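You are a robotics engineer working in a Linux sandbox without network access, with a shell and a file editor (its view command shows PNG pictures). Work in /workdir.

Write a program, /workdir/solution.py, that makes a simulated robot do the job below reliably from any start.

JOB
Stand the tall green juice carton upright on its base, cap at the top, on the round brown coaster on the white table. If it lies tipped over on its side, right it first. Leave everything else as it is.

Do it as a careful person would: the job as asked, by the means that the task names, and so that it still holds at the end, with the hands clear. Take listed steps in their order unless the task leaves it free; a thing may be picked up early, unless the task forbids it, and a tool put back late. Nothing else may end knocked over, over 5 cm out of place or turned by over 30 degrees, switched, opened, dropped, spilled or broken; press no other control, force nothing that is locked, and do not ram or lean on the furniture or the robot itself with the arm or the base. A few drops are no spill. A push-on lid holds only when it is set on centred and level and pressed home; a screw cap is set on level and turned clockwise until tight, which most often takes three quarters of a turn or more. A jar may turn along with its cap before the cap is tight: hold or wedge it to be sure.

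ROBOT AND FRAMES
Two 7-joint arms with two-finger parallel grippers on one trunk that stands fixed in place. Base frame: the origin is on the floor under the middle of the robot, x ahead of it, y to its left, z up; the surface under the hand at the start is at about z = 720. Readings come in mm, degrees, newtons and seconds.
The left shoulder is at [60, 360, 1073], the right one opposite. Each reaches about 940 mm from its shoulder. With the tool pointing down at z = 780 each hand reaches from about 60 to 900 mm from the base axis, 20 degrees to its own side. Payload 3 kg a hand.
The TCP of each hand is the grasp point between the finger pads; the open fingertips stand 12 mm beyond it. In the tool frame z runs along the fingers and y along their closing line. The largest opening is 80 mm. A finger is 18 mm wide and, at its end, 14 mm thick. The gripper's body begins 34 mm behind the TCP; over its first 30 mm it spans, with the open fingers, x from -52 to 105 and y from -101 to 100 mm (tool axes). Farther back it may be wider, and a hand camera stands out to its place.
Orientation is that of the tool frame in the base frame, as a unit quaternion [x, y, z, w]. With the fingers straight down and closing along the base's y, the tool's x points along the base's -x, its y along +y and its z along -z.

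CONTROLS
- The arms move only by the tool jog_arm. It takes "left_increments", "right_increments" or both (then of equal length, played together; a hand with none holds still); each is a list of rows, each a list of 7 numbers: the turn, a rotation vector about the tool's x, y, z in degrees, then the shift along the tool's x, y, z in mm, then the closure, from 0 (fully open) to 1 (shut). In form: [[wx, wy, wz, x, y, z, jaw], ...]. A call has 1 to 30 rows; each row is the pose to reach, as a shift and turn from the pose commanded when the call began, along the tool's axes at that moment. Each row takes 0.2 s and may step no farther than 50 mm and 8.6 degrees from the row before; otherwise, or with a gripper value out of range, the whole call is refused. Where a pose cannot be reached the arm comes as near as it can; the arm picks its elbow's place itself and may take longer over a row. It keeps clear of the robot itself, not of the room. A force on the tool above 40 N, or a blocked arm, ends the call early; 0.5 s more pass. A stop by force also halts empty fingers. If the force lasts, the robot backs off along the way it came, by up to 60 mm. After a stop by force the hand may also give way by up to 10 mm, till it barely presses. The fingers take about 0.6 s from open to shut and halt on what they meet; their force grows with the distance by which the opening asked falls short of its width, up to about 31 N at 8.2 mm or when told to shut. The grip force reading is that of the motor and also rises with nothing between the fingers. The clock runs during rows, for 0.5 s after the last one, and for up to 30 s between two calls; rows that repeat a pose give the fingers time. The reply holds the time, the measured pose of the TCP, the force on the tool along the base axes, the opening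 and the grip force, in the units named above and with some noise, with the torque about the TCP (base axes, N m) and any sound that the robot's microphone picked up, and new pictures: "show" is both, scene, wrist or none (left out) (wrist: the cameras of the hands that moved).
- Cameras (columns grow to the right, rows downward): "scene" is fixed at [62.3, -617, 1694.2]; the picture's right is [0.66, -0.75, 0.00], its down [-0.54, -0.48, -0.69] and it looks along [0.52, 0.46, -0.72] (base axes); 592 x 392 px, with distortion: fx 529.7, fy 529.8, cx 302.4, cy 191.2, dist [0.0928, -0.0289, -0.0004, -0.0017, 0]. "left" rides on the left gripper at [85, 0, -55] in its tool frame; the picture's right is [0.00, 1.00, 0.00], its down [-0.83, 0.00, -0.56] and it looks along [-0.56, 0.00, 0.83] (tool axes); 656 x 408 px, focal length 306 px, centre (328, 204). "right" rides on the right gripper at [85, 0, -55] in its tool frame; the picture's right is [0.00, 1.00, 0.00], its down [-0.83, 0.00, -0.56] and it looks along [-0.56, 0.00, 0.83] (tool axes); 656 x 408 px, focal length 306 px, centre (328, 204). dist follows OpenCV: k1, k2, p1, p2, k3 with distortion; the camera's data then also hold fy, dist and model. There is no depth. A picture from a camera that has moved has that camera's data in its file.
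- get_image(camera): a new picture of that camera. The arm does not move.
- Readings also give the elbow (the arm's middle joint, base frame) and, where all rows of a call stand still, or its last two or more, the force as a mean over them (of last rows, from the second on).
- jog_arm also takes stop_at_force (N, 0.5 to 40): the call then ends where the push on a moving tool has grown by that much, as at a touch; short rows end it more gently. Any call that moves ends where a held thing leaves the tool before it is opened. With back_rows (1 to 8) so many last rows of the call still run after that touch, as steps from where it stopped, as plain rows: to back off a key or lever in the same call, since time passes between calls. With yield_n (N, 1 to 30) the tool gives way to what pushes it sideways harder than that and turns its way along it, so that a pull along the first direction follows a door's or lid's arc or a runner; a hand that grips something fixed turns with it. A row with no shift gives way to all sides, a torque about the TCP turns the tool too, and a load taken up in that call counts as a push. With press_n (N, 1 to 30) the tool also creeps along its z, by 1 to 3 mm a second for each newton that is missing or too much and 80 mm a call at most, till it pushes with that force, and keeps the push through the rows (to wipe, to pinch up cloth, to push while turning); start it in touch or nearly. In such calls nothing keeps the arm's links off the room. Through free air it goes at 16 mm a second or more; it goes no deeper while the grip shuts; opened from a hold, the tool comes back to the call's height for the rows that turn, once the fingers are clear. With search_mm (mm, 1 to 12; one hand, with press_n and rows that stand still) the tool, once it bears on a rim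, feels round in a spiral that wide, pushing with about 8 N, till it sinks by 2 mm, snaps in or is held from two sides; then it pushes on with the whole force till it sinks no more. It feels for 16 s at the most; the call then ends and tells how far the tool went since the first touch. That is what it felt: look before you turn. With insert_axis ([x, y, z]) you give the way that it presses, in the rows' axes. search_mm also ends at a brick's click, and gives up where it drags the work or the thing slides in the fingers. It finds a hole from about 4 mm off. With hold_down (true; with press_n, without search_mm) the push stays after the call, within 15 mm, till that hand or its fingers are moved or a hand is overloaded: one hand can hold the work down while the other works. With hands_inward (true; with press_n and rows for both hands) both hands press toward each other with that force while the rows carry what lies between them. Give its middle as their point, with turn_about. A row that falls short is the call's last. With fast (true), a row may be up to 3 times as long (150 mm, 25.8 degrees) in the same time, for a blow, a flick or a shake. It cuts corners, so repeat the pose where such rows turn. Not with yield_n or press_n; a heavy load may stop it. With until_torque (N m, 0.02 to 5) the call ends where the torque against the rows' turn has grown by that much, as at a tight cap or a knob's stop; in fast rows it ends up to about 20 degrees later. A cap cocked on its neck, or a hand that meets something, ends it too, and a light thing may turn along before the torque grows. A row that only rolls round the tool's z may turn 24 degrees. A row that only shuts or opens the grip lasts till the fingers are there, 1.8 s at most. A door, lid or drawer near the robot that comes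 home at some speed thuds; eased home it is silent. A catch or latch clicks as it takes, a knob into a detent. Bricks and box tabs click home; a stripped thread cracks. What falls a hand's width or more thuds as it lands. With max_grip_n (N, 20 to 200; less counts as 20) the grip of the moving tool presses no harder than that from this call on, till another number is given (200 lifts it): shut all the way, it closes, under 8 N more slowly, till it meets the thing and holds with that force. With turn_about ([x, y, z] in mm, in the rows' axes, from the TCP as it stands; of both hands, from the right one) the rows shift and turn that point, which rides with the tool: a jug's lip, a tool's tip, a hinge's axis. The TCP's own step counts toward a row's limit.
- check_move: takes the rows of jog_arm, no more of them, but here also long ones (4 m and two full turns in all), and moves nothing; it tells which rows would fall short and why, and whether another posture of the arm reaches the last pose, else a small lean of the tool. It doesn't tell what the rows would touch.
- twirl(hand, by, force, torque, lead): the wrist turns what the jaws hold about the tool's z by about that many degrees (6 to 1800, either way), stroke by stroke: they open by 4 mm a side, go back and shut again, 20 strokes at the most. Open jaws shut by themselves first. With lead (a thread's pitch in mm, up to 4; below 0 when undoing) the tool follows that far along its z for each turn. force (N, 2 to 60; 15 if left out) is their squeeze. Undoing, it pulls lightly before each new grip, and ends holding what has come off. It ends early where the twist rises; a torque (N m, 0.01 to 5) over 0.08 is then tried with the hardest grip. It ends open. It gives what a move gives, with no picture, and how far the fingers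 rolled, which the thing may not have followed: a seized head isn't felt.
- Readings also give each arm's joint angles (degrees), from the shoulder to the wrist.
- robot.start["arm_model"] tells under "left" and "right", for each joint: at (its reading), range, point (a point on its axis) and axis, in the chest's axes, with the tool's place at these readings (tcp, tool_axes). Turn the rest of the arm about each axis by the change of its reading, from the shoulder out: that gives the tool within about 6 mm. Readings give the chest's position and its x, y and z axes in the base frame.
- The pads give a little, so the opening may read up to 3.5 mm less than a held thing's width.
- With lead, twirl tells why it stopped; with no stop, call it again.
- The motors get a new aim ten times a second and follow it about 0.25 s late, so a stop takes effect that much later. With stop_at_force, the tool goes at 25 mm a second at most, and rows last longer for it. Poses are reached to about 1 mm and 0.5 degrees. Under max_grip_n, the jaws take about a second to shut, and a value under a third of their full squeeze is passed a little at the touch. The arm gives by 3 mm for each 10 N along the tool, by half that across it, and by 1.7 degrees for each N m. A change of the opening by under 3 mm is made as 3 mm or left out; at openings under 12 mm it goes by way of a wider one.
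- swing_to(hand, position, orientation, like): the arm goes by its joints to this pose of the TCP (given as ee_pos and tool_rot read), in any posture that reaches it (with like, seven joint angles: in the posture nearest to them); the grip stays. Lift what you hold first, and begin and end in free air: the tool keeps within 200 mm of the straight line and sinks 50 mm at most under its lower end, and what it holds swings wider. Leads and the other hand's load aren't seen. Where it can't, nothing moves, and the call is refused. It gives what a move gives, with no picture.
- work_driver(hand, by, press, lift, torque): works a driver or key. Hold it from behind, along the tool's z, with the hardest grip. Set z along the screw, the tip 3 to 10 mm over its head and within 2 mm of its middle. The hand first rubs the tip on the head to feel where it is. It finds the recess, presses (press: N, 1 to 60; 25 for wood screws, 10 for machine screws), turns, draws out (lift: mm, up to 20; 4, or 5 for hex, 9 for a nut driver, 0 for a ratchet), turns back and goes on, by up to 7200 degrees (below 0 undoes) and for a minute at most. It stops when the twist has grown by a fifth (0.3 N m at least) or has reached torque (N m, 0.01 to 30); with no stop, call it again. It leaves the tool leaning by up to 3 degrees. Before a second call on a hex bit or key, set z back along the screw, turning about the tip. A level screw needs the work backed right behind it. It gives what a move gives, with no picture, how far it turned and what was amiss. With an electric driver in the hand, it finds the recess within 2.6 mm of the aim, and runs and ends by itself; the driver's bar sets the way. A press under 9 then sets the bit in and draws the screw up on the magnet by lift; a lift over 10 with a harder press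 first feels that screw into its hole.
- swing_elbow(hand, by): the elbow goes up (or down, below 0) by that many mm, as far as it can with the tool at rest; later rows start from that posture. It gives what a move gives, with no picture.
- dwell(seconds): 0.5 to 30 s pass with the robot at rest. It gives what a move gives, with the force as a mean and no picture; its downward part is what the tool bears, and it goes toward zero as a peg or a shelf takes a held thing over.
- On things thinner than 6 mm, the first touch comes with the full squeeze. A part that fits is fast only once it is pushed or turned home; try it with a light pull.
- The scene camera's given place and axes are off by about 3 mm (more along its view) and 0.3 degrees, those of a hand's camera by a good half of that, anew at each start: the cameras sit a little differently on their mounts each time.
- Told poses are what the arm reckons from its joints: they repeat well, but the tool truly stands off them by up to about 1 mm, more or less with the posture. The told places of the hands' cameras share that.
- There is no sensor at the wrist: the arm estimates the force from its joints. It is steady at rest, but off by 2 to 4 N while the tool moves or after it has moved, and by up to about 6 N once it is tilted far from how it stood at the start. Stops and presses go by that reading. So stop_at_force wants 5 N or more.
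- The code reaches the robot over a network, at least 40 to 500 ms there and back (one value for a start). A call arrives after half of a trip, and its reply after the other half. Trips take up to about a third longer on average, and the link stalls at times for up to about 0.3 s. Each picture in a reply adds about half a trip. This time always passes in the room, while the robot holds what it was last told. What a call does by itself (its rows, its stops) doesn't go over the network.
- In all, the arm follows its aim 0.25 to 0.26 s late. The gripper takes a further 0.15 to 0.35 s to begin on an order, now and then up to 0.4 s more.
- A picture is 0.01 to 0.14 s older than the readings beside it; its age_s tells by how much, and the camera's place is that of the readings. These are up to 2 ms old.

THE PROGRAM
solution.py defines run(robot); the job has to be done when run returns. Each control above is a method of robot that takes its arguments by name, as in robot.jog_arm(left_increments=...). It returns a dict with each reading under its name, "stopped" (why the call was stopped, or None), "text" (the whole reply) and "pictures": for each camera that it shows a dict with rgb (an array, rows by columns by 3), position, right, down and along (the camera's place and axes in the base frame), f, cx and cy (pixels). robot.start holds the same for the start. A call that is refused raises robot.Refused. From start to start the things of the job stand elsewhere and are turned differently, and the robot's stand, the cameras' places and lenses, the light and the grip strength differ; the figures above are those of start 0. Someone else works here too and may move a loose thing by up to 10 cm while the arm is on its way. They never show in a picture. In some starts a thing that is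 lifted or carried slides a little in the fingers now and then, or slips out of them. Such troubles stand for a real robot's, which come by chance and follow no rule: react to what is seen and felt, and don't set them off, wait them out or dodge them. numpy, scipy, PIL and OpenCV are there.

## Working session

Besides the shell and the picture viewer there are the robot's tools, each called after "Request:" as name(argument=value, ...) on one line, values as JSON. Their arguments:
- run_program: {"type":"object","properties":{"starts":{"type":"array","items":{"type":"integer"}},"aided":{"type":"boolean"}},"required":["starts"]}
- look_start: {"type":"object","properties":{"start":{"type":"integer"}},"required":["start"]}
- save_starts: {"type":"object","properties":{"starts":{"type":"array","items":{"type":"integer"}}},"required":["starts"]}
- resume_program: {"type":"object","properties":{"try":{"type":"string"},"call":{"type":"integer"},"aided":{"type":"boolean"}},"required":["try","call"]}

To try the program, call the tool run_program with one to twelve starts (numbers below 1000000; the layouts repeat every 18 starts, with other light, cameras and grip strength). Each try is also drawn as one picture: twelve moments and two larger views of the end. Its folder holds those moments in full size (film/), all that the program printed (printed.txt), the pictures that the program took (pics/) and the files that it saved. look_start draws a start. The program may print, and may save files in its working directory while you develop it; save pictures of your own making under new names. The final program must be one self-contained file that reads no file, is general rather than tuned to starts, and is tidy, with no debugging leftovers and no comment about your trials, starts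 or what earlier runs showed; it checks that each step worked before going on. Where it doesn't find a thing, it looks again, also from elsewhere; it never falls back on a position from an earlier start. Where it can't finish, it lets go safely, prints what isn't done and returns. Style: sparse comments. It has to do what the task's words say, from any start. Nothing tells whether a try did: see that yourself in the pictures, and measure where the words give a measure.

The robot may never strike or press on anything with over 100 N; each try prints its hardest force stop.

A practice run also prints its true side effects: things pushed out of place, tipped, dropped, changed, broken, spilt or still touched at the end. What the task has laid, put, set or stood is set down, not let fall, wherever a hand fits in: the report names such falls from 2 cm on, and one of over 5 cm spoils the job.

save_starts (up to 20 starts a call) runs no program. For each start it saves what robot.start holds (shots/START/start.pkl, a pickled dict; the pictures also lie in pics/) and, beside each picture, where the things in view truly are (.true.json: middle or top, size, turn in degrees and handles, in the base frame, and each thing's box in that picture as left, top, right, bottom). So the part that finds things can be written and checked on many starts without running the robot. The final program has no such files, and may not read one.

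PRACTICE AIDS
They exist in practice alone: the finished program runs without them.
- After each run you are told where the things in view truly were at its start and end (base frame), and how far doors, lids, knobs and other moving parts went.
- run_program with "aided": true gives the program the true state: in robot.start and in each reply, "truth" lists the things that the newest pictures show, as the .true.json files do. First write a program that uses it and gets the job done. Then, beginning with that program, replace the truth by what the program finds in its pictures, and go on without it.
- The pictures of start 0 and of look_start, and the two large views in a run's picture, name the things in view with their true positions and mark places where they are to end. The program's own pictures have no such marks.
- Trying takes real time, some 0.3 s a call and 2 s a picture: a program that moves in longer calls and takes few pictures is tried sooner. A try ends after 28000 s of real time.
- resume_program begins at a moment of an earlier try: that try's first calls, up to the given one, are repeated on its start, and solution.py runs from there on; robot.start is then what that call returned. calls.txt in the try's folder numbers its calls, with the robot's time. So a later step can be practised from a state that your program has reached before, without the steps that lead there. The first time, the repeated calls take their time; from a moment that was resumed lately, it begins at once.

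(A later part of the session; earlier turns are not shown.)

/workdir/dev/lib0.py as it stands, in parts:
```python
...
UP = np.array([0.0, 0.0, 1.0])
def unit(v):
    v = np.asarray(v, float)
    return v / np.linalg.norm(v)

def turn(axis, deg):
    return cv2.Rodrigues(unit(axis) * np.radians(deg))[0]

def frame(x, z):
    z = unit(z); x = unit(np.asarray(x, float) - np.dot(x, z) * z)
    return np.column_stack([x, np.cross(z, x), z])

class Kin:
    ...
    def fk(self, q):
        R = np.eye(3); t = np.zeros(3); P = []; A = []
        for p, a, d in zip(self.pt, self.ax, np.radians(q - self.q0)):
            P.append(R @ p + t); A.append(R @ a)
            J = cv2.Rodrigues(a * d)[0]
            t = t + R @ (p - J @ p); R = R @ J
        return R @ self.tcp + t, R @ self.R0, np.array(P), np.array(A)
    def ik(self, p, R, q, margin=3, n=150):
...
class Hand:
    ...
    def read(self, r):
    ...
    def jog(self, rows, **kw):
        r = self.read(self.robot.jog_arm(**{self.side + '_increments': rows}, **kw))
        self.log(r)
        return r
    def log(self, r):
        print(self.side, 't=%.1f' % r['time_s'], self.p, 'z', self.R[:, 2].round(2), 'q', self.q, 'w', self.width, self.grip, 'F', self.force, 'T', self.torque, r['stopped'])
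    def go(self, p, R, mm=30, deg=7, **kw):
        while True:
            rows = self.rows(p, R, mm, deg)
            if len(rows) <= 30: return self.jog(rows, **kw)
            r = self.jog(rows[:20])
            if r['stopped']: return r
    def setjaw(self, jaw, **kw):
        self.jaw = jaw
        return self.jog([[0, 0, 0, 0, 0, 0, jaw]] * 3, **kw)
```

View /tmp/a.png

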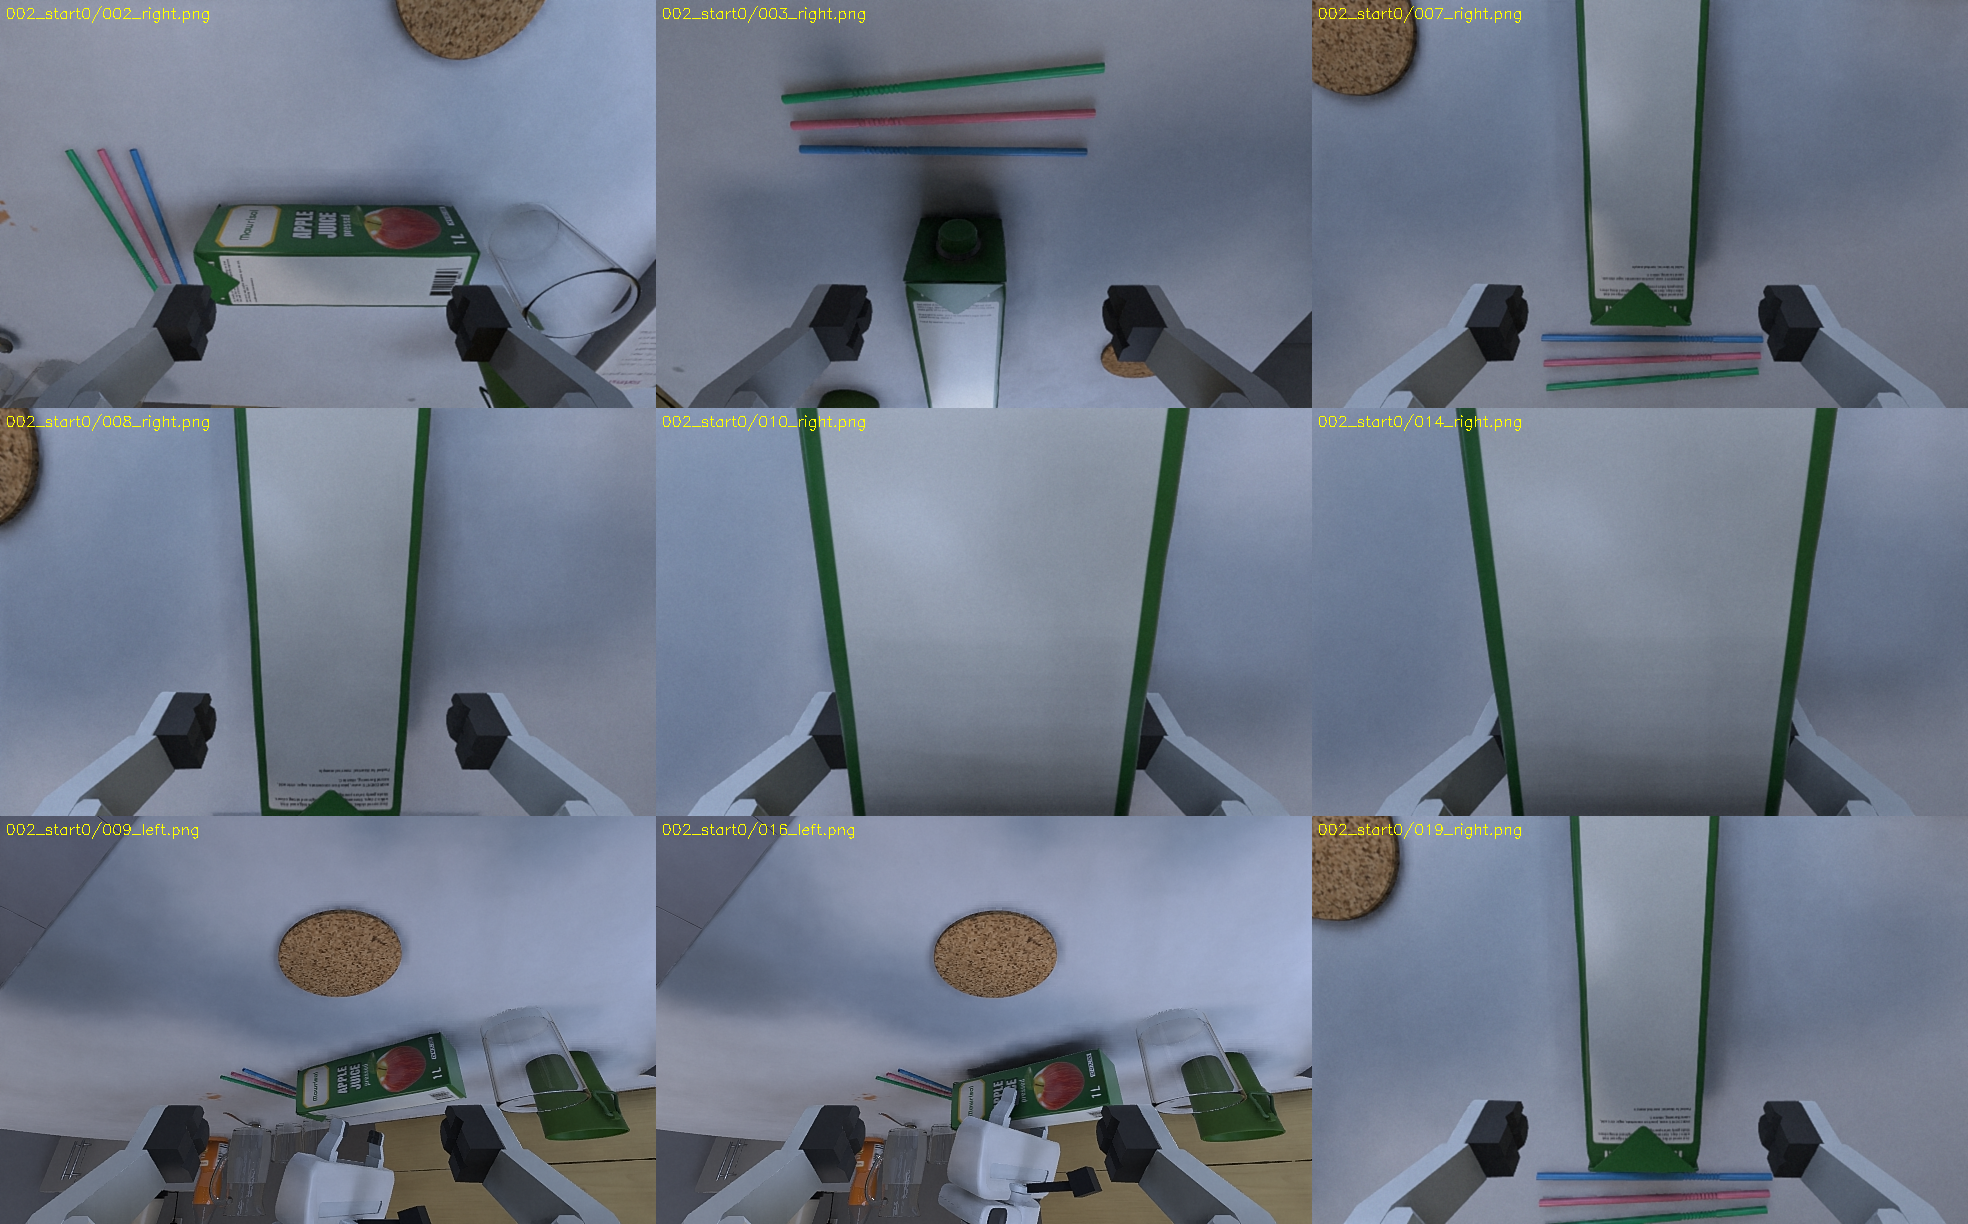

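```bash
cd /workdir/dev && cat > e2.py <<'EOF'

LOG = []
def run(robot):
    np.set_printoptions(suppress=True, precision=2, linewidth=200)
    try:
        job(robot)
    finally:
        pickle.dump(LOG, open('log.pkl', 'wb'))

def job(robot):
    L, H = Hand(robot, 'left'), Hand(robot, 'right')
    th = {}
    def note(r, tag):
        for t in r.get('truth', []):
            if 'centre' in t: th[t['name']] = t
        LOG.append((tag, {k: v for k, v in r.items()}))
        print('  ', tag, [(n, th[n]['centre'], th[n]['tilt']) for n in ('juice carton', 'lid', 'coaster') if n in th], [l for l in r['text'].split('\n') if 'sound' in l or 'hear' in l])
    def look(tag):
        rows = lambda h: [[0, 0, 0, 0, 0, 0, h.jaw]]
        r = robot.jog_arm(left_increments=rows(L), right_increments=rows(H), show='wrist')
        L.read(r); H.read(r); note(r, tag)
    def carton():
        c = np.array(th['juice carton']['centre']); return c, unit(np.array(th['lid']['centre']) - c)
    def watch(t):
        d = unit([0.35, -1, 0])
        L.go([t[0] - 230 * d[0] - 40, t[1] - 230 * d[1], 1040], frame(-d, -UP + 0.1 * d))
    note(robot.start, 'start')
    T = np.radians(20)
    def tool(a, n):
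        return frame(-a, -n * np.cos(T) - a * np.sin(T))
    for attempt in range(2):
        c, a = carton(); k = np.array(th['coaster']['centre'])
        watch([min(c[0] - 60, 700), c[1] + 60])
        for i in range(3):
            n = unit(UP - a[2] * a)
            if th['juice carton']['tilt'] == 88: n = turn(a, -9 if a[1] < 0 else 9) @ n; n[0] = abs(n[0])
            g = c + n * 11 - 3 * a
            H.go(g + n * 140, tool(a, n)); look('above')
            c2, a = carton()
            if np.linalg.norm(c2 - c) < 3: break
            c = c2
        H.go(g + n * 55, tool(a, n)); look('near')
        if np.linalg.norm(carton()[0] - c) > 3: continue
        H.go(g, tool(a, n), stop_at_force=10); look('around')
        H.setjaw(1.0, max_grip_n=200)
        H.go(H.p + UP * 30, H.R, mm=8); look('lifted')
        if H.width < 60: H.setjaw(0.0); H.go(H.p + UP * 110, H.R); look('lost'); continue
        k = np.array(th['coaster']['centre'])
        spot = np.array([min(c[0] - 130, 620), -120])
        psi0 = np.degrees(np.arctan2(a[1], a[0])); psi1 = 35
        def pose(xy, psi, phi, clear=30):
            hd = np.array([np.cos(np.radians(psi)), np.sin(np.radians(psi)), 0]); s, co = np.sin(np.radians(phi)), np.cos(np.radians(phi))
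            a = hd * co + UP * s; n = -hd * s + UP * co
            z = 720 + clear + 113.5 * s + 34.5 * co
            return np.array([*xy, z]) + 11 * n, tool(a, n)
        def follow(poses):
            rows = []
            for p, R in poses:
                rows.append([*map(float, Rot.from_matrix(H.R.T @ R).as_rotvec(degrees=True)), *map(float, H.R.T @ (p - H.p)), H.jaw])
            return H.jog(rows)
        watch(k)
        r = H.go(*pose(spot, psi0, 0), mm=15, deg=3); look('spot')
        if H.width > 60 and not r['stopped']:
            r = follow([pose(spot, p, 0) for p in np.linspace(psi0, psi1, 26)[1:]]); look('yawed')
        if H.width > 60 and not r['stopped']:
            r = follow([pose(spot, psi1, p) for p in np.linspace(0, 45, 13)[1:]]); look('half')
        if H.width > 60 and not r['stopped']:
            r = follow([pose(spot, psi1, p) for p in np.linspace(45, 90, 13)[1:]]); look('up')
        if H.width > 60 and not r['stopped']:
            k = np.array(th['coaster']['centre'])
            r = H.go(*pose(k[:2], psi1, 90, 25), mm=15); look('hover')
        if H.width < 60 or r['stopped']:
            H.setjaw(0.0); H.go(H.p + UP * 60 - 60 * H.R[:, 2], H.R); look('lost'); return
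        k = np.array(th['coaster']['centre'])
        H.go(*pose(k[:2], psi1, 90, 15), mm=15)
        H.go(H.p - UP * 20, H.R, mm=1, stop_at_force=8)
        H.log(H.read(robot.dwell(seconds=0.5))); look('down')
        H.setjaw(0.0)
        H.go(H.p - H.R[:, 2] * 70, H.R, mm=10); look('back')
        H.go(H.p - H.R[:, 2] * 60 + UP * 90, H.R); look('end')
        return
EOF
cat lib0.py e2.py > ../solution.py
```

```text
(no output)
```

Request:
run_program(starts=[0,7,9], aided=true)

```text
start 0: the program ran to its end; ended at 61 s after 30 calls; force stops 0; side effects: none; picture: runs/003_start0/film.png
truly, at the start (base frame, mm): juice carton middle [810.0, -75.0, 754.0], turned 98.0 degrees; coaster middle [602.0, 15.0, 723.0], turned 157.0 degrees; lid middle [810.0, -190.0, 754.0], turned 98.0 degrees; tumbler middle [810.0, 115.0, 766.0], turned -90.0 degrees; short bendy straw middle [820.0, -284.0, 723.0], turned 6.0 degrees; short bendy straw middle [820.0, -262.0, 723.0], turned 3.0 degrees; short bendy straw middle [820.0, -240.0, 723.0], turned 0.0 degrees
truly, at the end (base frame, mm): juice carton middle [615.0, -81.0, 836.0], turned 36.0 degrees; coaster middle [602.0, 15.0, 723.0], turned 157.0 degrees; lid middle [615.0, -81.0, 951.0], turned 36.0 degrees; short bendy straw middle [820.0, -240.0, 723.0], turned 0.0 degrees; short bendy straw middle [820.0, -262.0, 723.0], turned 3.0 degrees; short bendy straw middle [820.0, -284.0, 723.0], turned 6.0 degrees; tumbler middle [810.0, 115.0, 766.0], turned -90.0 degrees
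truly, parts that move: near loop of the green cup turns from 0 (shut) to 160 (open) degrees: 0 at the start, 0 to 0 on the way, 0 at the end; far loop of the green cup turns from 0 (shut) to 160 (open) degrees: 0 at the start, 0 to 0 on the way, 0 at the end
6  44.   13.5  94.4 -14.7  63.   -1.7] w 65.7 30.8 F [ 1.7 -2.5 -9. ] T [ 0.27  0.14 -0.17] None
   yawed [('juice carton', [622.0, -119.0, 784.0], 90), ('lid', [716.0, -54.0, 784.0], 90), ('coaster', [602.0, 15.0, 723.0], 0)] []
right t=35.5 [ 613.3 -124.8  862.8] z [ 0.34  0.24 -0.91] q [  1.2  25.   18.9 131.7 -12.6   0.7  -6. ] w 65.7 30.6 F [ 0.5  0.1 -9.2] T [-0.01 -0.04 -0.07] None
   half [('juice carton', [622.0, -119.0, 857.0], 45), ('lid', [689.0, -72.0, 937.0], 45), ('coaster', [602.0, 15.0, 723.0], 0)] []
right t=41.2 [ 610.5 -126.7  862.7] z [ 0.77  0.53 -0.34] q [  34.9   23.8  -14.   132.7  161.5   48.1 -166.6] w 65.7 30.3 F [ 3.   0.4 -8.5] T [-0.23  0.04  0.31] None
   up [('juice carton', [620.0, -120.0, 866.0], 0), ('lid', [620.0, -120.0, 981.0], 0), ('coaster', [602.0, 15.0, 723.0], 0)] []
right t=43.7 [607.6 -94.5 862. ] z [ 0.76  0.55 -0.34] q [  17.2   24.6    6.2  130.2  163.7   45.1 -174.8] w 65.7 31.2 F [ 3.5  0.1 -9.6] T [-0.02  0.01  0.41] None
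   hover [('juice carton', [616.0, -88.0, 866.0], 1), ('lid', [617.0, -89.0, 980.0], 1), ('coaster', [602.0, 15.0, 723.0], 0)] []
right t=45.7 [606.7 -88.3 861.4] z [ 0.76  0.56 -0.34] q [  17.6   24.9    6.4  129.7  163.8   44.6 -174.9] w 65.7 30.9 F [ 1.5  0.8 -7.8] T [-0.16  0.07  0.17] None
right t=50.5 [607.  -88.2 841.7] z [ 0.76  0.56 -0.34] q [   4.9   29.2   18.1  128.5  163.9   45.1 -181.8] w 65.7 30.8 F [ 2.2  0.5 -9. ] T [-0.14 -0.06  0.4 ] None
right t=51.7 [607.  -88.3 841.7] z [ 0.76  0.56 -0.34] q [   5.    29.2   18.1  128.5  163.9   45.1 -181.8] w 65.7 31.0 F [ 1.8  0.8 -8.8] T [-0.15 -0.06  0.38] None
   down [('juice carton', [616.0, -82.0, 845.0], 1), ('lid', [616.0, -82.0, 959.0], 1), ('coaster', [602.0, 15.0, 723.0], 0)] []
right t=55.2 [607.2 -87.9 841. ] z [ 0.76  0.56 -0.34] q [   5.    29.4   18.   128.4  163.9   45.1 -181.8] w 79.8 0.0 F [1.7 0.4 0.7] T [-0.06 -0.02  0.27] None
right t=57.3 [ 554.1 -127.1  864.8] z [ 0.76  0.56 -0.34] q [   2.8   18.5   18.   141.9  162.1   48.9 -178.7] w 79.8 0.0 F [ 2.5  2.1 -0.8] T [ 0.04 -0.18  0.21] None
   back [('juice carton', [615.0, -81.0, 836.0], 0), ('lid', [615.0, -81.0, 951.0], 0), ('coaster', [602.0, 15.0, 723.0], 0)] []
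right t=60.1 [ 507.7 -161.4  975.4] z [ 0.76  0.56 -0.34] q [   2.7   -8.3   19.1  153.7  155.7   38.4 -162.6] w 79.8 0.0 F [ 3.6  1.  -0.4] T [-0.06 -0.02  0.09] None
   end [('juice carton', [615.0, -81.0, 836.0], 0), ('lid', [615.0, -81.0, 951.0], 0), ('coaster', [602.0, 15.0, 723.0], 0)] []

start 7: the program ran to its end; ended at 62 s after 30 calls; force stops 0; side effects: none; picture: runs/003_start7/film.png
truly, at the start (base frame, mm): juice carton middle [710.0, -125.0, 754.0], turned 98.0 degrees; coaster middle [486.0, -120.0, 723.0], turned -65.0 degrees; tumbler middle [710.0, 65.0, 766.0], turned -90.0 degrees; lid middle [710.0, -240.0, 754.0], turned 98.0 degrees; short bendy straw middle [720.0, -334.0, 723.0], turned 6.0 degrees; short bendy straw middle [720.0, -312.0, 723.0], turned 3.0 degrees; short bendy straw middle [720.0, -290.0, 723.0], turned 0.0 degrees; near loop of the green cup middle [842.0, 131.0, 793.0], turned to 0.0 degrees (shut 0.0, open 160.0)
truly, at the end (base frame, mm): juice carton middle [681.0, -80.0, 754.0], turned -166.0 degrees; coaster middle [486.0, -120.0, 723.0], turned -66.0 degrees; short bendy straw middle [720.0, -290.0, 723.0], turned 0.0 degrees; short bendy straw middle [720.0, -312.0, 723.0], turned 3.0 degrees; short bendy straw middle [720.0, -334.0, 723.0], turned 6.0 degrees; tumbler middle [710.0, 65.0, 766.0], turned -90.0 degrees
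truly, parts that move: near loop of the green cup turns from 0 (shut) to 160 (open) degrees: 0 at the start, 0 to 0 on the way, 0 at the end; far loop of the green cup turns from 0 (shut) to 160 (open) degrees: 0 at the start, 0 to 0 on the way, 0 at the end
', [486.0, -120.0, 723.0], 0)] []
right t=35.2 [ 574.  -124.6  862.7] z [ 0.35  0.24 -0.91] q [  2.6  21.1  17.2 138.3 -21.7  -2.5   4.2] w 65.2 22.6 F [-0.4 -1.  -9.5] T [-0.17 -0.06 -0.09] None
   half [('juice carton', [583.0, -119.0, 857.0], 45), ('lid', [649.0, -72.0, 938.0], 45), ('coaster', [486.0, -120.0, 723.0], 0)] []
right t=41.5 [ 570.6 -126.9  863.1] z [ 0.77  0.54 -0.35] q [  42.8   20.3  -20.   139.9  163.4   50.7 -166.9] w 65.2 23.0 F [-0.4 -0.7 -8.3] T [-0.62  0.3  -0.25] None
   up [('juice carton', [581.0, -120.0, 866.0], 0), ('lid', [581.0, -120.0, 981.0], 0), ('coaster', [486.0, -120.0, 723.0], 0)] []
right t=44.5 [ 544.5 -127.4  861.8] z [ 0.76  0.55 -0.35] q [ -19.3   22.3   38.7  142.9  163.8   47.5 -188.3] w 65.2 23.4 F [-0.3 -1.2 -8.6] T [-0.65  0.34 -0.37] None
   hover [('juice carton', [554.0, -121.0, 865.0], 0), ('lid', [555.0, -121.0, 979.0], 0), ('coaster', [486.0, -120.0, 723.0], 0)] []
right t=46.8 [ 524.3 -129.2  857.6] z [ 0.76  0.56 -0.34] q [ -34.4   27.7   51.7  145.8  163.6   47.7 -196.7] w 65.2 22.7 F [ 0.2 -1.6 -9.4] T [-0.68  0.3  -0.23] None
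right t=51.6 [ 524.9 -129.   839.7] z [ 0.76  0.56 -0.34] q [ -26.    27.9   43.5  145.2  163.    50.9 -194.6] w 65.2 22.5 F [-1.3 -2.3 -7. ] T [-0.69  0.25 -0.26] stopped in row 20 (right hand): the force on the tool changed by as much as was asked; the commanded pose now lies on the row's line, as far along as the tool got
right t=52.8 [ 524.8 -129.   839.7] z [ 0.76  0.56 -0.34] q [ -26.    27.9   43.5  145.3  163.    50.9 -194.6] w 65.2 23.4 F [-0.9 -2.5 -5.6] T [-0.69  0.29 -0.26] None
   down [('juice carton', [534.0, -123.0, 842.0], 0), ('lid', [535.0, -123.0, 957.0], 0), ('coaster', [486.0, -120.0, 723.0], 0)] []
right t=55.9 [ 524.7 -128.9  839.7] z [ 0.76  0.56 -0.34] q [ -26.    27.9   43.5  145.2  163.    50.9 -194.5] w 79.9 0.0 F [-1.6 -2.1  0.8] T [-0.58  0.25 -0.31] None
right t=58.1 [ 471.7 -168.1  863.3] z [ 0.76  0.55 -0.34] q [ -31.3   13.4   47.4  158.2  160.6   54.9 -185.1] w 79.9 0.1 F [-0.1 -0.9 -1.4] T [-0.41  0.09 -0.37] None
   back [('juice carton', [681.0, -80.0, 754.0], 90), ('lid', [795.0, -77.0, 754.0], 90), ('coaster', [486.0, -120.0, 723.0], 0)] []
right t=61.0 [ 425.3 -201.2  974.3] z [ 0.76  0.55 -0.34] q [ -18.4  -33.3   46.7  172.1  153.1   47.2 -141.6] w 79.9 0.0 F [-0.5 -1.5  0.7] T [-0.57  0.19 -0.33] None
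   end [('juice carton', [681.0, -80.0, 754.0], 90), ('lid', [795.0, -77.0, 754.0], 90), ('coaster', [486.0, -120.0, 723.0], 0)] []

start 9: the program ran to its end; ended at 56 s after 30 calls; force stops 0; side effects: none; picture: runs/003_start9/film.png
truly, at the start (base frame, mm): juice carton middle [768.0, -184.0, 760.0], turned -161.0 degrees; coaster middle [723.0, -209.0, 724.0], turned -60.0 degrees; tumbler middle [760.0, 15.0, 766.0], turned -90.0 degrees; lid middle [768.0, -299.0, 763.0], turned -161.0 degrees; short bendy straw middle [770.0, -384.0, 723.0], turned 6.0 degrees; short bendy straw middle [770.0, -362.0, 723.0], turned 3.0 degrees; short bendy straw middle [770.0, -340.0, 723.0], turned 0.0 degrees
truly, at the end (base frame, mm): juice carton middle [723.0, -209.0, 842.0], turned 39.0 degrees; coaster middle [723.0, -209.0, 723.0], turned -60.0 degrees; lid middle [723.0, -209.0, 957.0], turned 39.0 degrees; short bendy straw middle [770.0, -340.0, 723.0], turned 0.0 degrees; short bendy straw middle [770.0, -362.0, 723.0], turned 3.0 degrees; short bendy straw middle [770.0, -384.0, 723.0], turned 6.0 degrees; tumbler middle [760.0, 15.0, 766.0], turned -90.0 degrees; near loop of the green cup middle [892.0, 81.0, 793.0], turned to 0.0 degrees (shut 0.0, open 160.0); green straw cup middle [934.0, 49.0, 772.0], turned -90.0 degrees; far loop of the green cup middle [960.0, 15.0, 793.0], turned to 0.0 degrees (shut 0.0, open 160.0)
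truly, parts that move: near loop of the green cup turns from 0 (shut) to 160 (open) degrees: 0 at the start, 0 to 0 on the way, 0 at the end; far loop of the green cup turns from 0 (shut) to 160 (open) degrees: 0 at the start, 0 to 0 on the way, 0 at the end
oaster', [723.0, -209.0, 723.0], 0)] []
right t=32.3 [ 612.9 -124.6  862.1] z [ 0.35  0.24 -0.9 ] q [-12.3  28.6  28.3 128.4 -47.1   3.9  21.8] w 65.0 29.1 F [ 0.4  1.9 -9. ] T [-0.21 -0.12 -0.18] None
   half [('juice carton', [622.0, -118.0, 857.0], 45), ('lid', [688.0, -73.0, 938.0], 45), ('coaster', [723.0, -209.0, 723.0], 0)] []
right t=37.2 [ 611.3 -127.   867.1] z [ 0.74  0.53 -0.42] q [ -66.9   99.1   72.2  127.8 -163.3   31.5   63.4] w 65.0 28.8 F [-0.6  2.7 -8.5] T [-0.26 -0.07 -0.35] None
   up [('juice carton', [620.0, -120.0, 870.0], 5), ('lid', [628.0, -115.0, 984.0], 5), ('coaster', [723.0, -209.0, 723.0], 0)] []
right t=40.9 [ 714.4 -214.7  859.4] z [ 0.77  0.53 -0.34] q [ -63.4   98.9   72.8  105.5 -160.8   11.6   60.1] w 65.0 28.9 F [-0.2  3.7 -7.6] T [-0.43 -0.06 -0.33] None
   hover [('juice carton', [723.0, -208.0, 863.0], 0), ('lid', [722.0, -209.0, 977.0], 0), ('coaster', [723.0, -209.0, 723.0], 0)] []
right t=42.6 [ 714.3 -215.9  848.3] z [ 0.77  0.54 -0.34] q [ -62.8   99.3   72.1  103.9 -163.4   10.    62.4] w 65.0 29.0 F [-0.4  2.  -8. ] T [-0.42 -0.02 -0.13] None
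right t=46.4 [ 714.4 -216.3  838.7] z [ 0.76  0.54 -0.35] q [ -62.3   99.5   71.3  102.8 -163.1    9.3   61.9] w 65.0 28.6 F [-0.7  3.1 -6. ] T [-0.29 -0.1  -0.36] stopped in row 16 (right hand): the force on the tool changed by as much as was asked; the commanded pose now lies on the row's line, as far along as the tool got
right t=47.5 [ 714.5 -216.3  838.7] z [ 0.76  0.54 -0.35] q [ -62.3   99.4   71.3  102.8 -163.     9.3   61.9] w 65.0 28.4 F [-0.7  2.9 -7.3] T [-0.29 -0.08 -0.36] None
   down [('juice carton', [723.0, -209.0, 843.0], 0), ('lid', [724.0, -209.0, 957.0], 0), ('coaster', [723.0, -209.0, 723.0], 0)] []
right t=50.2 [ 714.5 -216.2  839.5] z [ 0.76  0.54 -0.35] q [ -62.3   99.3   71.4  102.9 -162.9    9.3   61.9] w 80.0 0.1 F [ 0.5  3.3 -0.2] T [-0.21 -0.2  -0.24] None
right t=52.2 [ 660.5 -254.1  862.4] z [ 0.77  0.55 -0.34] q [ -74.4   96.1   70.2  116.1 -163.2   10.2   61.5] w 80.0 0.0 F [0.2 2.1 0.6] T [-0.24 -0.11 -0.32] None
   back [('juice carton', [723.0, -209.0, 842.0], 0), ('lid', [723.0, -209.0, 957.0], 0), ('coaster', [723.0, -209.0, 723.0], 0)] []
right t=54.7 [ 613.3 -286.3  972.9] z [ 0.77  0.55 -0.34] q [ -85.9   81.4   77.7  130.7 -148.5    9.7   59.9] w 80.0 0.1 F [0.6 2.9 0.9] T [-0.22 -0.05 -0.34] None
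   end [('juice carton', [723.0, -209.0, 842.0], 0), ('lid', [723.0, -209.0, 957.0], 0), ('coaster', [723.0, -209.0, 723.0], 0)] []
```

```bash
cd /workdir/runs/003_start0; ls; cut -c1-200 printed.txt | grep -v '^   ' | head -16; python3 -c "
import pickle
for tag,r in pickle.load(open('log.pkl','rb')):
    print(tag, r['right_elbow'], [k for k in r if 'allow' in k or 'short' in k], list(r['pictures']))
"; cat calls.txt | sed -n 18,26p
```

```text
calls.txt
film
film.png
log.pkl
pics
printed.txt
solution.py
left t=2.8 [ 583.7  202.6 1039.5] z [ 0.03 -0.09 -1.  ] q [ 12.9   0.3   2.6 123.9   5.9  52.9 -58.4] w 80.0 0.0 F [-1.   1.3  1.8] T [-0.24 -0.14 -0.03] None
right t=6.3 [809.7 -71.5 905.8] z [ 0.    0.34 -0.94] q [16.8 56.8  1.  57.2 20.8 61.4 98.2] w 80.0 0.0 F [ 1.  -1.6 -0.6] T [0.06 0.01 0.02] None
right t=8.9 [810.2 -72.  819.5] z [-0.    0.34 -0.94] q [16.7 65.   1.6 55.  21.3 55.8 95.8] w 80.0 0.1 F [ 1.4 -1.8  0.8] T [0.1  0.13 0.06] None
right t=12.9 [810.3 -72.1 765.3] z [-0.    0.34 -0.94] q [16.7 72.2  2.  49.9 21.4 53.8 95. ] w 80.0 0.1 F [ 2.1 -0.2 -0.9] T [0.16 0.14 0.16] None
right t=16.1 [810.3 -72.  765.1] z [-0.    0.35 -0.94] q [16.5 72.4  2.1 49.6 21.5 54.1 94.9] w 65.7 30.5 F [ 1.5  0.5 -0.8] T [0.05 0.07 0.09] None
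right t=18.4 [809.9 -71.1 795.3] z [-0.    0.34 -0.94] q [16.6 68.1  1.9 52.9 21.5 55.  95.4] w 65.7 31.3 F [  0.4  -0.8 -10. ] T [ 0.08  0.06 -0.03] None
left t=21.0 [ 485.4  232.5 1039.9] z [ 0.04 -0.1  -0.99] q [ 12.9 -17.5   2.3 143.4   7.   50.8 -59.8] w 80.0 0.1 F [-0.3 -0.5  0.2] T [ 0.09 -0.13  0.05] None
right t=24.5 [ 620.7 -120.7  795.6] z [-0.    0.35 -0.94] q [ 13.3  34.5   8.4 116.1  33.2  26.7  80.4] w 65.7 30.6 F [ 2.3 -1.4 -9.2] T [0.23 0.22 0.17] None
right t=31.3 [ 620.1 -120.2  795.1] z [-0.28 -0.19 -0.94] q [ 12.6  44.   13.5  94.4 -14.7  63.   -1.7] w 65.7 30.8 F [ 1.7 -2.5 -9. ] T [ 0.27  0.14 -0.17] None
right t=35.5 [ 613.3 -124.8  862.8] z [ 0.34  0.24 -0.91] q [  1.2  25.   18.9 131.7 -12.6   0.7  -6. ] w 65.7 30.6 F [ 0.5  0.1 -9.2] T [-0.01 -0.04 -0.07] None
right t=41.2 [ 610.5 -126.7  862.7] z [ 0.77  0.53 -0.34] q [  34.9   23.8  -14.   132.7  161.5   48.1 -166.6] w 65.7 30.3 F [ 3.   0.4 -8.5] T [-0.23  0.04  0.31] None
right t=43.7 [607.6 -94.5 862. ] z [ 0.76  0.55 -0.34] q [  17.2   24.6    6.2  130.2  163.7   45.1 -174.8] w 65.7 31.2 F [ 3.5  0.1 -9.6] T [-0.02  0.01  0.41] None
right t=45.7 [606.7 -88.3 861.4] z [ 0.76  0.56 -0.34] q [  17.6   24.9    6.4  129.7  163.8   44.6 -174.9] w 65.7 30.9 F [ 1.5  0.8 -7.8] T [-0.16  0.07  0.17] None
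right t=50.5 [607.  -88.2 841.7] z [ 0.76  0.56 -0.34] q [   4.9   29.2   18.1  128.5  163.9   45.1 -181.8] w 65.7 30.8 F [ 2.2  0.5 -9. ] T [-0.14 -0.06  0.4 ] None
right t=51.7 [607.  -88.3 841.7] z [ 0.76  0.56 -0.34] q [   5.    29.2   18.1  128.5  163.9   45.1 -181.8] w 65.7 31.0 F [ 1.8  0.8 -8.8] T [-0.15 -0.06  0.38] None
right t=55.2 [607.2 -87.9 841. ] z [ 0.76  0.56 -0.34] q [   5.    29.4   18.   128.4  163.9   45.1 -181.8] w 79.8 0.0 F [1.7 0.4 0.7] T [-0.06 -0.02  0.27] None
start [120.9, -349.9, 1394.2] [] ['scene', 'right', 'left']
above [355.9, -269.1, 1178.0] ["left joints allow a turn about the tool's z of", "right joints allow a turn about the tool's z of"] ['right', 'left']
near [367.1, -265.0, 1132.0] ["left joints allow a turn about the tool's z of", "right joints allow a turn about the tool's z of"] ['right', 'left']
around [371.8, -264.0, 1091.0] ["left joints allow a turn about the tool's z of", "right joints allow a turn about the tool's z of"] ['right', 'left']
lifted [370.0, -264.8, 1114.9] ["left joints allow a turn about the tool's z of", "right joints allow a turn about the tool's z of"] ['right', 'left']
spot [296.0, -290.0, 1287.9] ["left joints allow a turn about the tool's z of", "right joints allow a turn about the tool's z of"] ['right', 'left']
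yawed [327.1, -281.0, 1244.0] ["left joints allow a turn about the tool's z of", "right joints allow a turn about the tool's z of"] ['right', 'left']
half [264.0, -328.9, 1325.9] ["left joints allow a turn about the tool's z of", "right joints allow a turn about the tool's z of"] ['right', 'left']
up [236.1, -261.0, 1330.0] ["left joints allow a turn about the tool's z of", "right joints allow a turn about the tool's z of"] ['right', 'left']
hover [254.0, -291.0, 1326.2] ["left joints allow a turn about the tool's z of", "right joints allow a turn about the tool's z of"] ['right', 'left']
down [280.0, -315.1, 1311.1] ["left joints allow a turn about the tool's z of", "right joints allow a turn about the tool's z of"] ['right', 'left']
back [232.9, -326.0, 1347.9] ["left joints allow a turn about the tool's z of", "right joints allow a turn about the tool's z of"] ['right', 'left']
end [91.0, -332.1, 1397.0] ["left joints allow a turn about the tool's z of", "right joints allow a turn about the tool's z of"] ['right', 'left']
18 41.2 s jog_arm
19 42.1 s jog_arm
20 43.7 s jog_arm
21 44.6 s jog_arm
22 45.7 s jog_arm
23 50.5 s jog_arm
24 51.7 s dwell
25 52.6 s jog_arm
26 55.2 s jog_arm
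```

View /workdir/runs/003_start7/film.png

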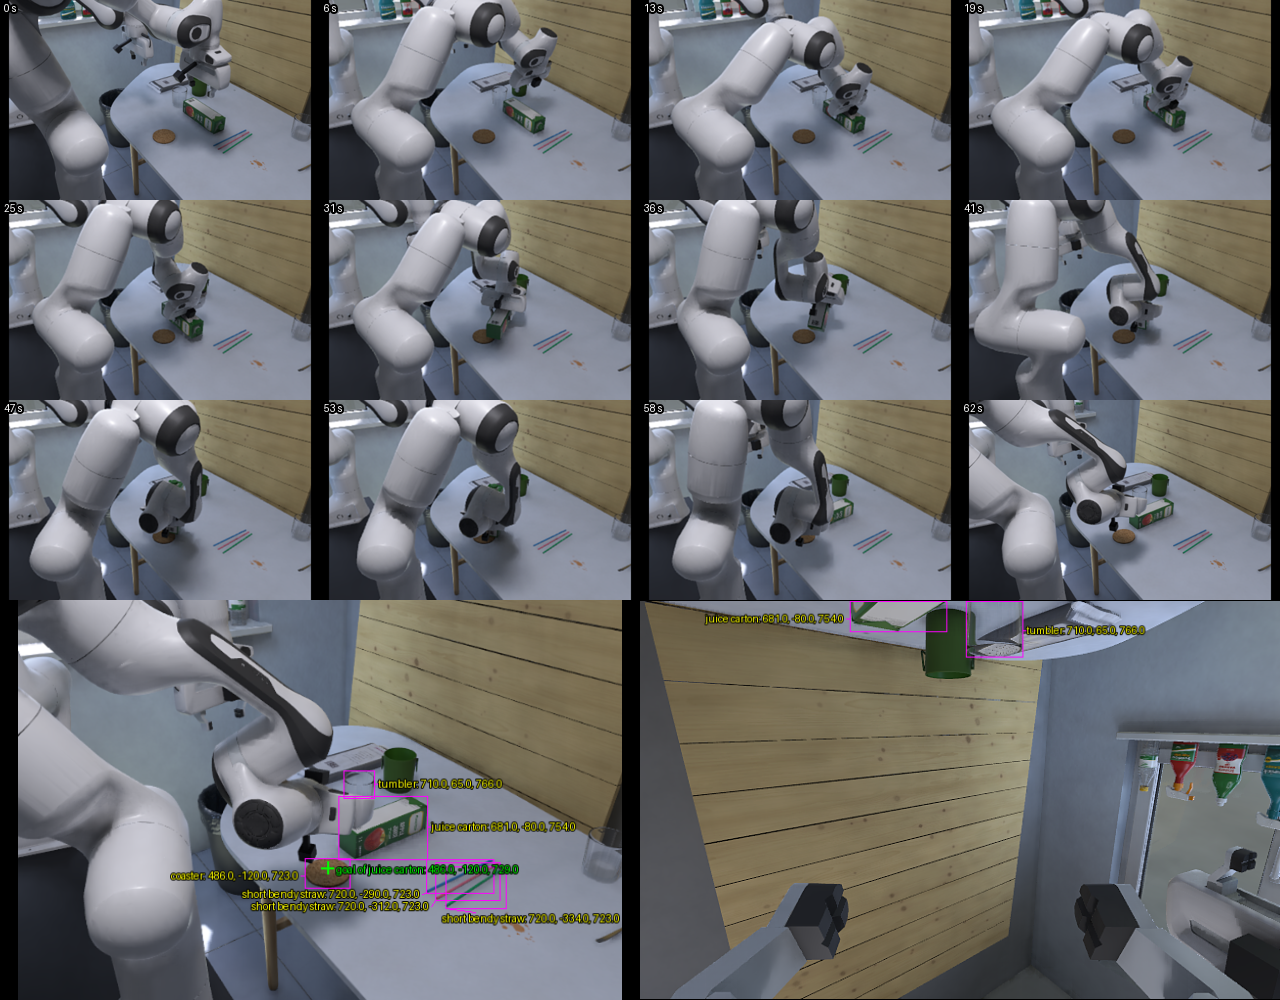

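```bash
cd /workdir/dev && cat > k2.py <<'EOF'
from lib0 import *
import time
np.set_printoptions(suppress=True,precision=0,linewidth=200)
st=pickle.load(open('../shots/0/start.pkl','rb'))
K=Kin(st,'right')
def pose(xy,psi,phi,th,cam,clear=30):
    hd=np.array([np.cos(np.radians(psi)),np.sin(np.radians(psi)),0]); s,co=np.sin(np.radians(phi)),np.cos(np.radians(phi))
    a=hd*co+UP*s; n=-hd*s+UP*co; T=np.radians(th)
    return np.array([*xy,720+clear+113.5*s+34.5*co])+11*n, frame(cam*a,-n*np.cos(T)-a*np.sin(T))
for cam,th in((-1,20),(-1,30),(1,0)):
  for k in [(602,15),(486,-120),(723,-209),(420,60)]:
    for psi1 in (-60,-30,50,70,90,110,130):
        q=K.q0.copy(); q[6]=-70 if cam==1 else 95; q[1]=40;q[3]=70
        Q=[];E=0;Z=[]
        path=[pose((760-10*i,-100),-90,0,th,cam) for i in range(15)]+[pose((620,-100),p,0,th,cam) for p in np.linspace(-90,psi1,25)]+[pose((620,-100),psi1,p,th,cam) for p in np.linspace(0,90,15)]+[pose(np.array((620,-100))*(1-t)+t*np.array(k),psi1,90,th,cam,6) for t in np.linspace(0,1,10)]
        for p,R in path:
            q,e=K.ik(p,R,q,n=30); Q.append(q); E=max(E,e); Z.append(K.fk(q)[2][4,2]-720)
        Q=np.array(Q)
        m=np.minimum(Q-K.lo,K.hi-Q).min(0)
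        if E<2: print(cam,th,k,psi1,'end',Q[-1],'margin',m,'minq6 %.0f'%Q[:,5].min(),'wrist z %.0f'%min(Z))
EOF
python3 k2.py | head -60
```

```text
-1 20 (602, 15) -60 end [ 90.  76. -57.  81.  -9.  71. 115.] margin [ 71.  23. 103.  58. 132.  56.   3.] minq6 23 wrist z 226
-1 20 (602, 15) -30 end [105.  75. -65. 110. -17.  28. 113.] margin [ 59.  21.  94.  48. 100.  44.   3.] minq6 11 wrist z 223
-1 20 (602, 15) 70 end [-37.  85.  61. 123. -32. -17. -63.] margin [106.  10.  99.  44. 126.  16.  24.] minq6 -17 wrist z 153
-1 20 (602, 15) 90 end [-43.  90.  69. 117. -16.  14. -88.] margin [106.   9.  93.  52. 118.  47.  24.] minq6 14 wrist z 188
-1 20 (602, 15) 110 end [ -36.   85.   68.  102.   -5.   42. -102.] margin [115.  14.  95.  58. 110.  56.  24.] minq6 23 wrist z 207
-1 20 (602, 15) 130 end [ -24.   82.   63.   81.   -1.   71. -110.] margin [129.  17. 101.  58. 102.  56.  24.] minq6 23 wrist z 218
-1 20 (486, -120) -60 end [116.  70. -64. 126.  -2.  51. 116.] margin [ 48.  28. 100.  48. 132.  56.   3.] minq6 23 wrist z 227
-1 20 (486, -120) -30 end [127.  75. -67. 146. -11.  12. 116.] margin [ 37.  21.  94.  28. 100.  43.   3.] minq6 10 wrist z 227
-1 20 (486, -120) 70 end [-66.  80.  54. 151. -41. -18. -69.] margin [ 98.  10.  99.  23. 123.  15.  24.] minq6 -18 wrist z 159
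-1 20 (486, -120) 90 end [-72.  83.  64. 145. -19.  15. -94.] margin [ 92.  10.  93.  29. 118.  48.  24.] minq6 15 wrist z 194
-1 20 (486, -120) 110 end [ -65.   77.   66.  132.   -7.   40. -107.] margin [ 99.  17.  95.  42. 110.  56.  24.] minq6 23 wrist z 212
-1 20 (486, -120) 130 end [ -52.   71.   64.  118.   -2.   64. -116.] margin [112.  19. 100.  56. 102.  56.  24.] minq6 23 wrist z 224
-1 20 (723, -209) -60 end [ 77.  76. -62.  99. -14.  41. 112.] margin [ 71.  23. 102.  58. 132.  56.   3.] minq6 23 wrist z 221
-1 20 (723, -209) -30 end [ 85.  85. -72. 118. -21.  -3. 114.] margin [ 59.  14.  92.  48. 100.  30.   3.] minq6 -3 wrist z 225
-1 20 (723, -209) 70 end [-63.  96.  71. 110. -29.  20. -80.] margin [101.   3.  93.  44. 126.  29.  24.] minq6 -4 wrist z 159
-1 20 (723, -209) 90 end [-56.  91.  72.  95. -13.  48. -97.] margin [106.   8.  92.  52. 118.  56.  24.] minq6 23 wrist z 194
-1 20 (723, -209) 110 end [ -41.   87.   66.   70.   -5.   77. -108.] margin [115.  12.  95.  58. 110.  56.  24.] minq6 23 wrist z 212
-1 20 (420, 60) -60 end [116.  76. -62.  96.   4.  79. 116.] margin [ 48.  23. 102.  58. 132.  56.   3.] minq6 23 wrist z 227
-1 20 (420, 60) -30 end [130.  70. -64. 121. -10.  42. 116.] margin [ 34.  21.  94.  47. 100.  44.   3.] minq6 11 wrist z 227
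-1 20 (420, 60) 90 end [-40.  85.  63. 143. -17. -15. -87.] margin [106.  10.  93.  31. 118.  18.  24.] minq6 -15 wrist z 185
-1 20 (420, 60) 110 end [ -41.   82.   67.  134.   -6.   15. -101.] margin [115.  17.  95.  40. 110.  48.  24.] minq6 15 wrist z 205
-1 20 (420, 60) 130 end [ -34.   76.   66.  121.   -0.   43. -109.] margin [127.  19.  98.  53. 102.  56.  24.] minq6 23 wrist z 218
-1 30 (602, 15) -60 end [ 86.  66. -50.  86. -11.  66. 116.] margin [ 76.  33. 108.  58. 131.  55.   3.] minq6 22 wrist z 256
-1 30 (602, 15) -30 end [ 98.  62. -58. 111. -25.  27. 113.] margin [ 66.  35.  97.  48. 104.  43.   3.] minq6 10 wrist z 253
-1 30 (602, 15) 70 end [-30.  70.  56. 124. -27. -17. -53.] margin [112.  24. 101.  44. 123.  16.  33.] minq6 -17 wrist z 177
-1 30 (602, 15) 90 end [-38.  79.  66. 117. -18.  12. -79.] margin [109.  20.  95.  52. 114.  45.  33.] minq6 12 wrist z 208
-1 30 (602, 15) 110 end [-34.  78.  66. 104. -10.  39. -95.] margin [116.  21.  96.  58. 104.  55.  33.] minq6 22 wrist z 230
-1 30 (602, 15) 130 end [ -23.   77.   62.   85.   -6.   66. -107.] margin [129.  22. 101.  58.  94.  55.  33.] minq6 22 wrist z 245
-1 30 (486, -120) -60 end [113.  59. -63. 129.  -5.  45. 116.] margin [ 51.  38. 101.  45. 131.  55.   3.] minq6 22 wrist z 256
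-1 30 (486, -120) -30 end [122.  63. -69. 147. -20.   9. 116.] margin [ 42.  35.  95.  27. 104.  41.   3.] minq6 8 wrist z 256
-1 30 (486, -120) 70 end [-57.  64.  55. 152. -37. -21. -59.] margin [107.  24. 101.  22. 123.  12.  33.] minq6 -21 wrist z 183
-1 30 (486, -120) 90 end [-67.  73.  65. 146. -22.  11. -85.] margin [ 97.  20.  95.  28. 114.  44.  33.] minq6 11 wrist z 216
-1 30 (486, -120) 110 end [ -63.   70.   67.  135.  -12.   36. -101.] margin [101.  23.  96.  39. 104.  55.  33.] minq6 22 wrist z 237
-1 30 (486, -120) 130 end [ -52.   65.   65.  122.   -7.   58. -113.] margin [112.  25.  99.  52.  94.  55.  33.] minq6 22 wrist z 251
-1 30 (723, -209) -60 end [ 72.  65. -56. 100. -17.  39. 110.] margin [ 76.  34. 108.  58. 131.  55.   3.] minq6 22 wrist z 249
-1 30 (723, -209) -30 end [ 78.  71. -67. 117. -32.  -3. 113.] margin [ 66.  28.  97.  48. 104.  30.   3.] minq6 -3 wrist z 252
-1 30 (723, -209) 70 end [-60.  86.  68. 110. -33.  19. -70.] margin [104.  13.  96.  44. 123.  28.  33.] minq6 -5 wrist z 184
-1 30 (723, -209) 90 end [-54.  83.  69.  97. -16.  45. -92.] margin [109.  16.  95.  52. 114.  55.  33.] minq6 22 wrist z 216
-1 30 (723, -209) 110 end [ -41.   81.   64.   76.   -9.   72. -106.] margin [116.  18.  96.  58. 104.  55.  33.] minq6 22 wrist z 237
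-1 30 (723, -209) 130 end [ -16.   88.   57.   30.   -8.  107. -119.] margin [129.  11. 101.  24.  94.  55.  33.] minq6 22 wrist z 251
-1 30 (420, 60) -60 end [116.  68. -61. 101.   6.  72. 116.] margin [ 48.  31. 103.  58. 131.  55.   3.] minq6 22 wrist z 256
-1 30 (420, 60) -30 end [125.  59. -61. 124. -14.  38. 116.] margin [ 39.  35.  97.  46. 104.  43.   3.] minq6 10 wrist z 256
-1 30 (420, 60) 90 end [-32.  70.  61. 143. -17. -17. -74.] margin [109.  20.  95.  31. 114.  16.  33.] minq6 -17 wrist z 201
-1 30 (420, 60) 110 end [-37.  72.  66. 135. -11.  12. -90.] margin [116.  23.  96.  39. 104.  45.  33.] minq6 12 wrist z 224
-1 30 (420, 60) 130 end [ -32.   70.   66.  123.   -5.   38. -103.] margin [127.  25.  98.  51.  94.  55.  33.] minq6 22 wrist z 240
1 0 (602, 15) -60 end [ 65.  69. -17.  67. -59. 100. -46.] margin [ 99.  30. 144.  61. 100.  66. 122.] minq6 33 wrist z 181
1 0 (602, 15) -30 end [ 68.  52. -17. 100. -86.  77. -29.] margin [ 96.  43. 141.  54.  68.  59.  96.] minq6 26 wrist z 196
1 0 (486, -120) -60 end [ 70.  45. -16. 114. -59.  91. -24.] margin [ 94.  42. 144.  60. 100.  66. 122.] minq6 33 wrist z 191
1 0 (486, -120) -30 end [ 74.  36. -18. 134. -88.  80. -11.] margin [ 90.  43. 141.  40.  68.  59.  96.] minq6 26 wrist z 203
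1 0 (723, -209) -60 end [ 51.  61. -25.  88. -71.  77. -37.] margin [102.  38. 139.  62.  93.  66. 122.] minq6 33 wrist z 189
1 0 (723, -209) -30 end [  54.   51.  -29.  109. -107.   61.  -14.] margin [ 99.  43. 135.  54.  57.  59.  96.] minq6 26 wrist z 203
1 0 (420, 60) -60 end [ 78.  61. -10.  81. -51. 110. -35.] margin [ 86.  38. 144.  62. 100.  66. 122.] minq6 33 wrist z 191
1 0 (420, 60) -30 end [ 81.  46.  -9. 109. -74.  91. -25.] margin [ 83.  43. 141.  54.  68.  59.  96.] minq6 26 wrist z 199
```

```bash
cd /workdir/dev && python3 - <<'EOF'
s=open('e2.py').read()
s=s.replace("psi1 = 35","psi1 = 108").replace("np.linspace(psi0, psi1, 26)","np.linspace(psi0, psi1, 31)")
s=s.replace("        print('  ', tag,","        out('  ', tag,")
s=s.replace("LOG = []","LOG = []\nTXT = open('txt.txt', 'w')\ndef out(*a): print(*a, file=TXT, flush=True)\n")
s=s.replace("        H.go(*pose(k[:2], psi1, 90, 15), mm=15)\n","        H.go(*pose(k[:2], psi1, 90, 15), mm=15)\n        if np.linalg.norm(H.p - pose(k[:2], psi1, 90, 15)[0]) > 5: print('short'); return\n")
s=s.replace("    note(robot.start, 'start')\n","    note(robot.start, 'start')\n    out(robot.check_move(right_increments=[[0,0,0,-100,0,0,0],[0,0,0,-600,0,0,0],[0,0,0,-100,0,0,0]]))\n")
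open('e3.py','w').write(s)
l=open('lib0.py').read().replace("        print(self.side, 't=","        out(self.side, 't=")
open('../solution.py','w').write(l+s)
EOF
```

```text
(no output)
```

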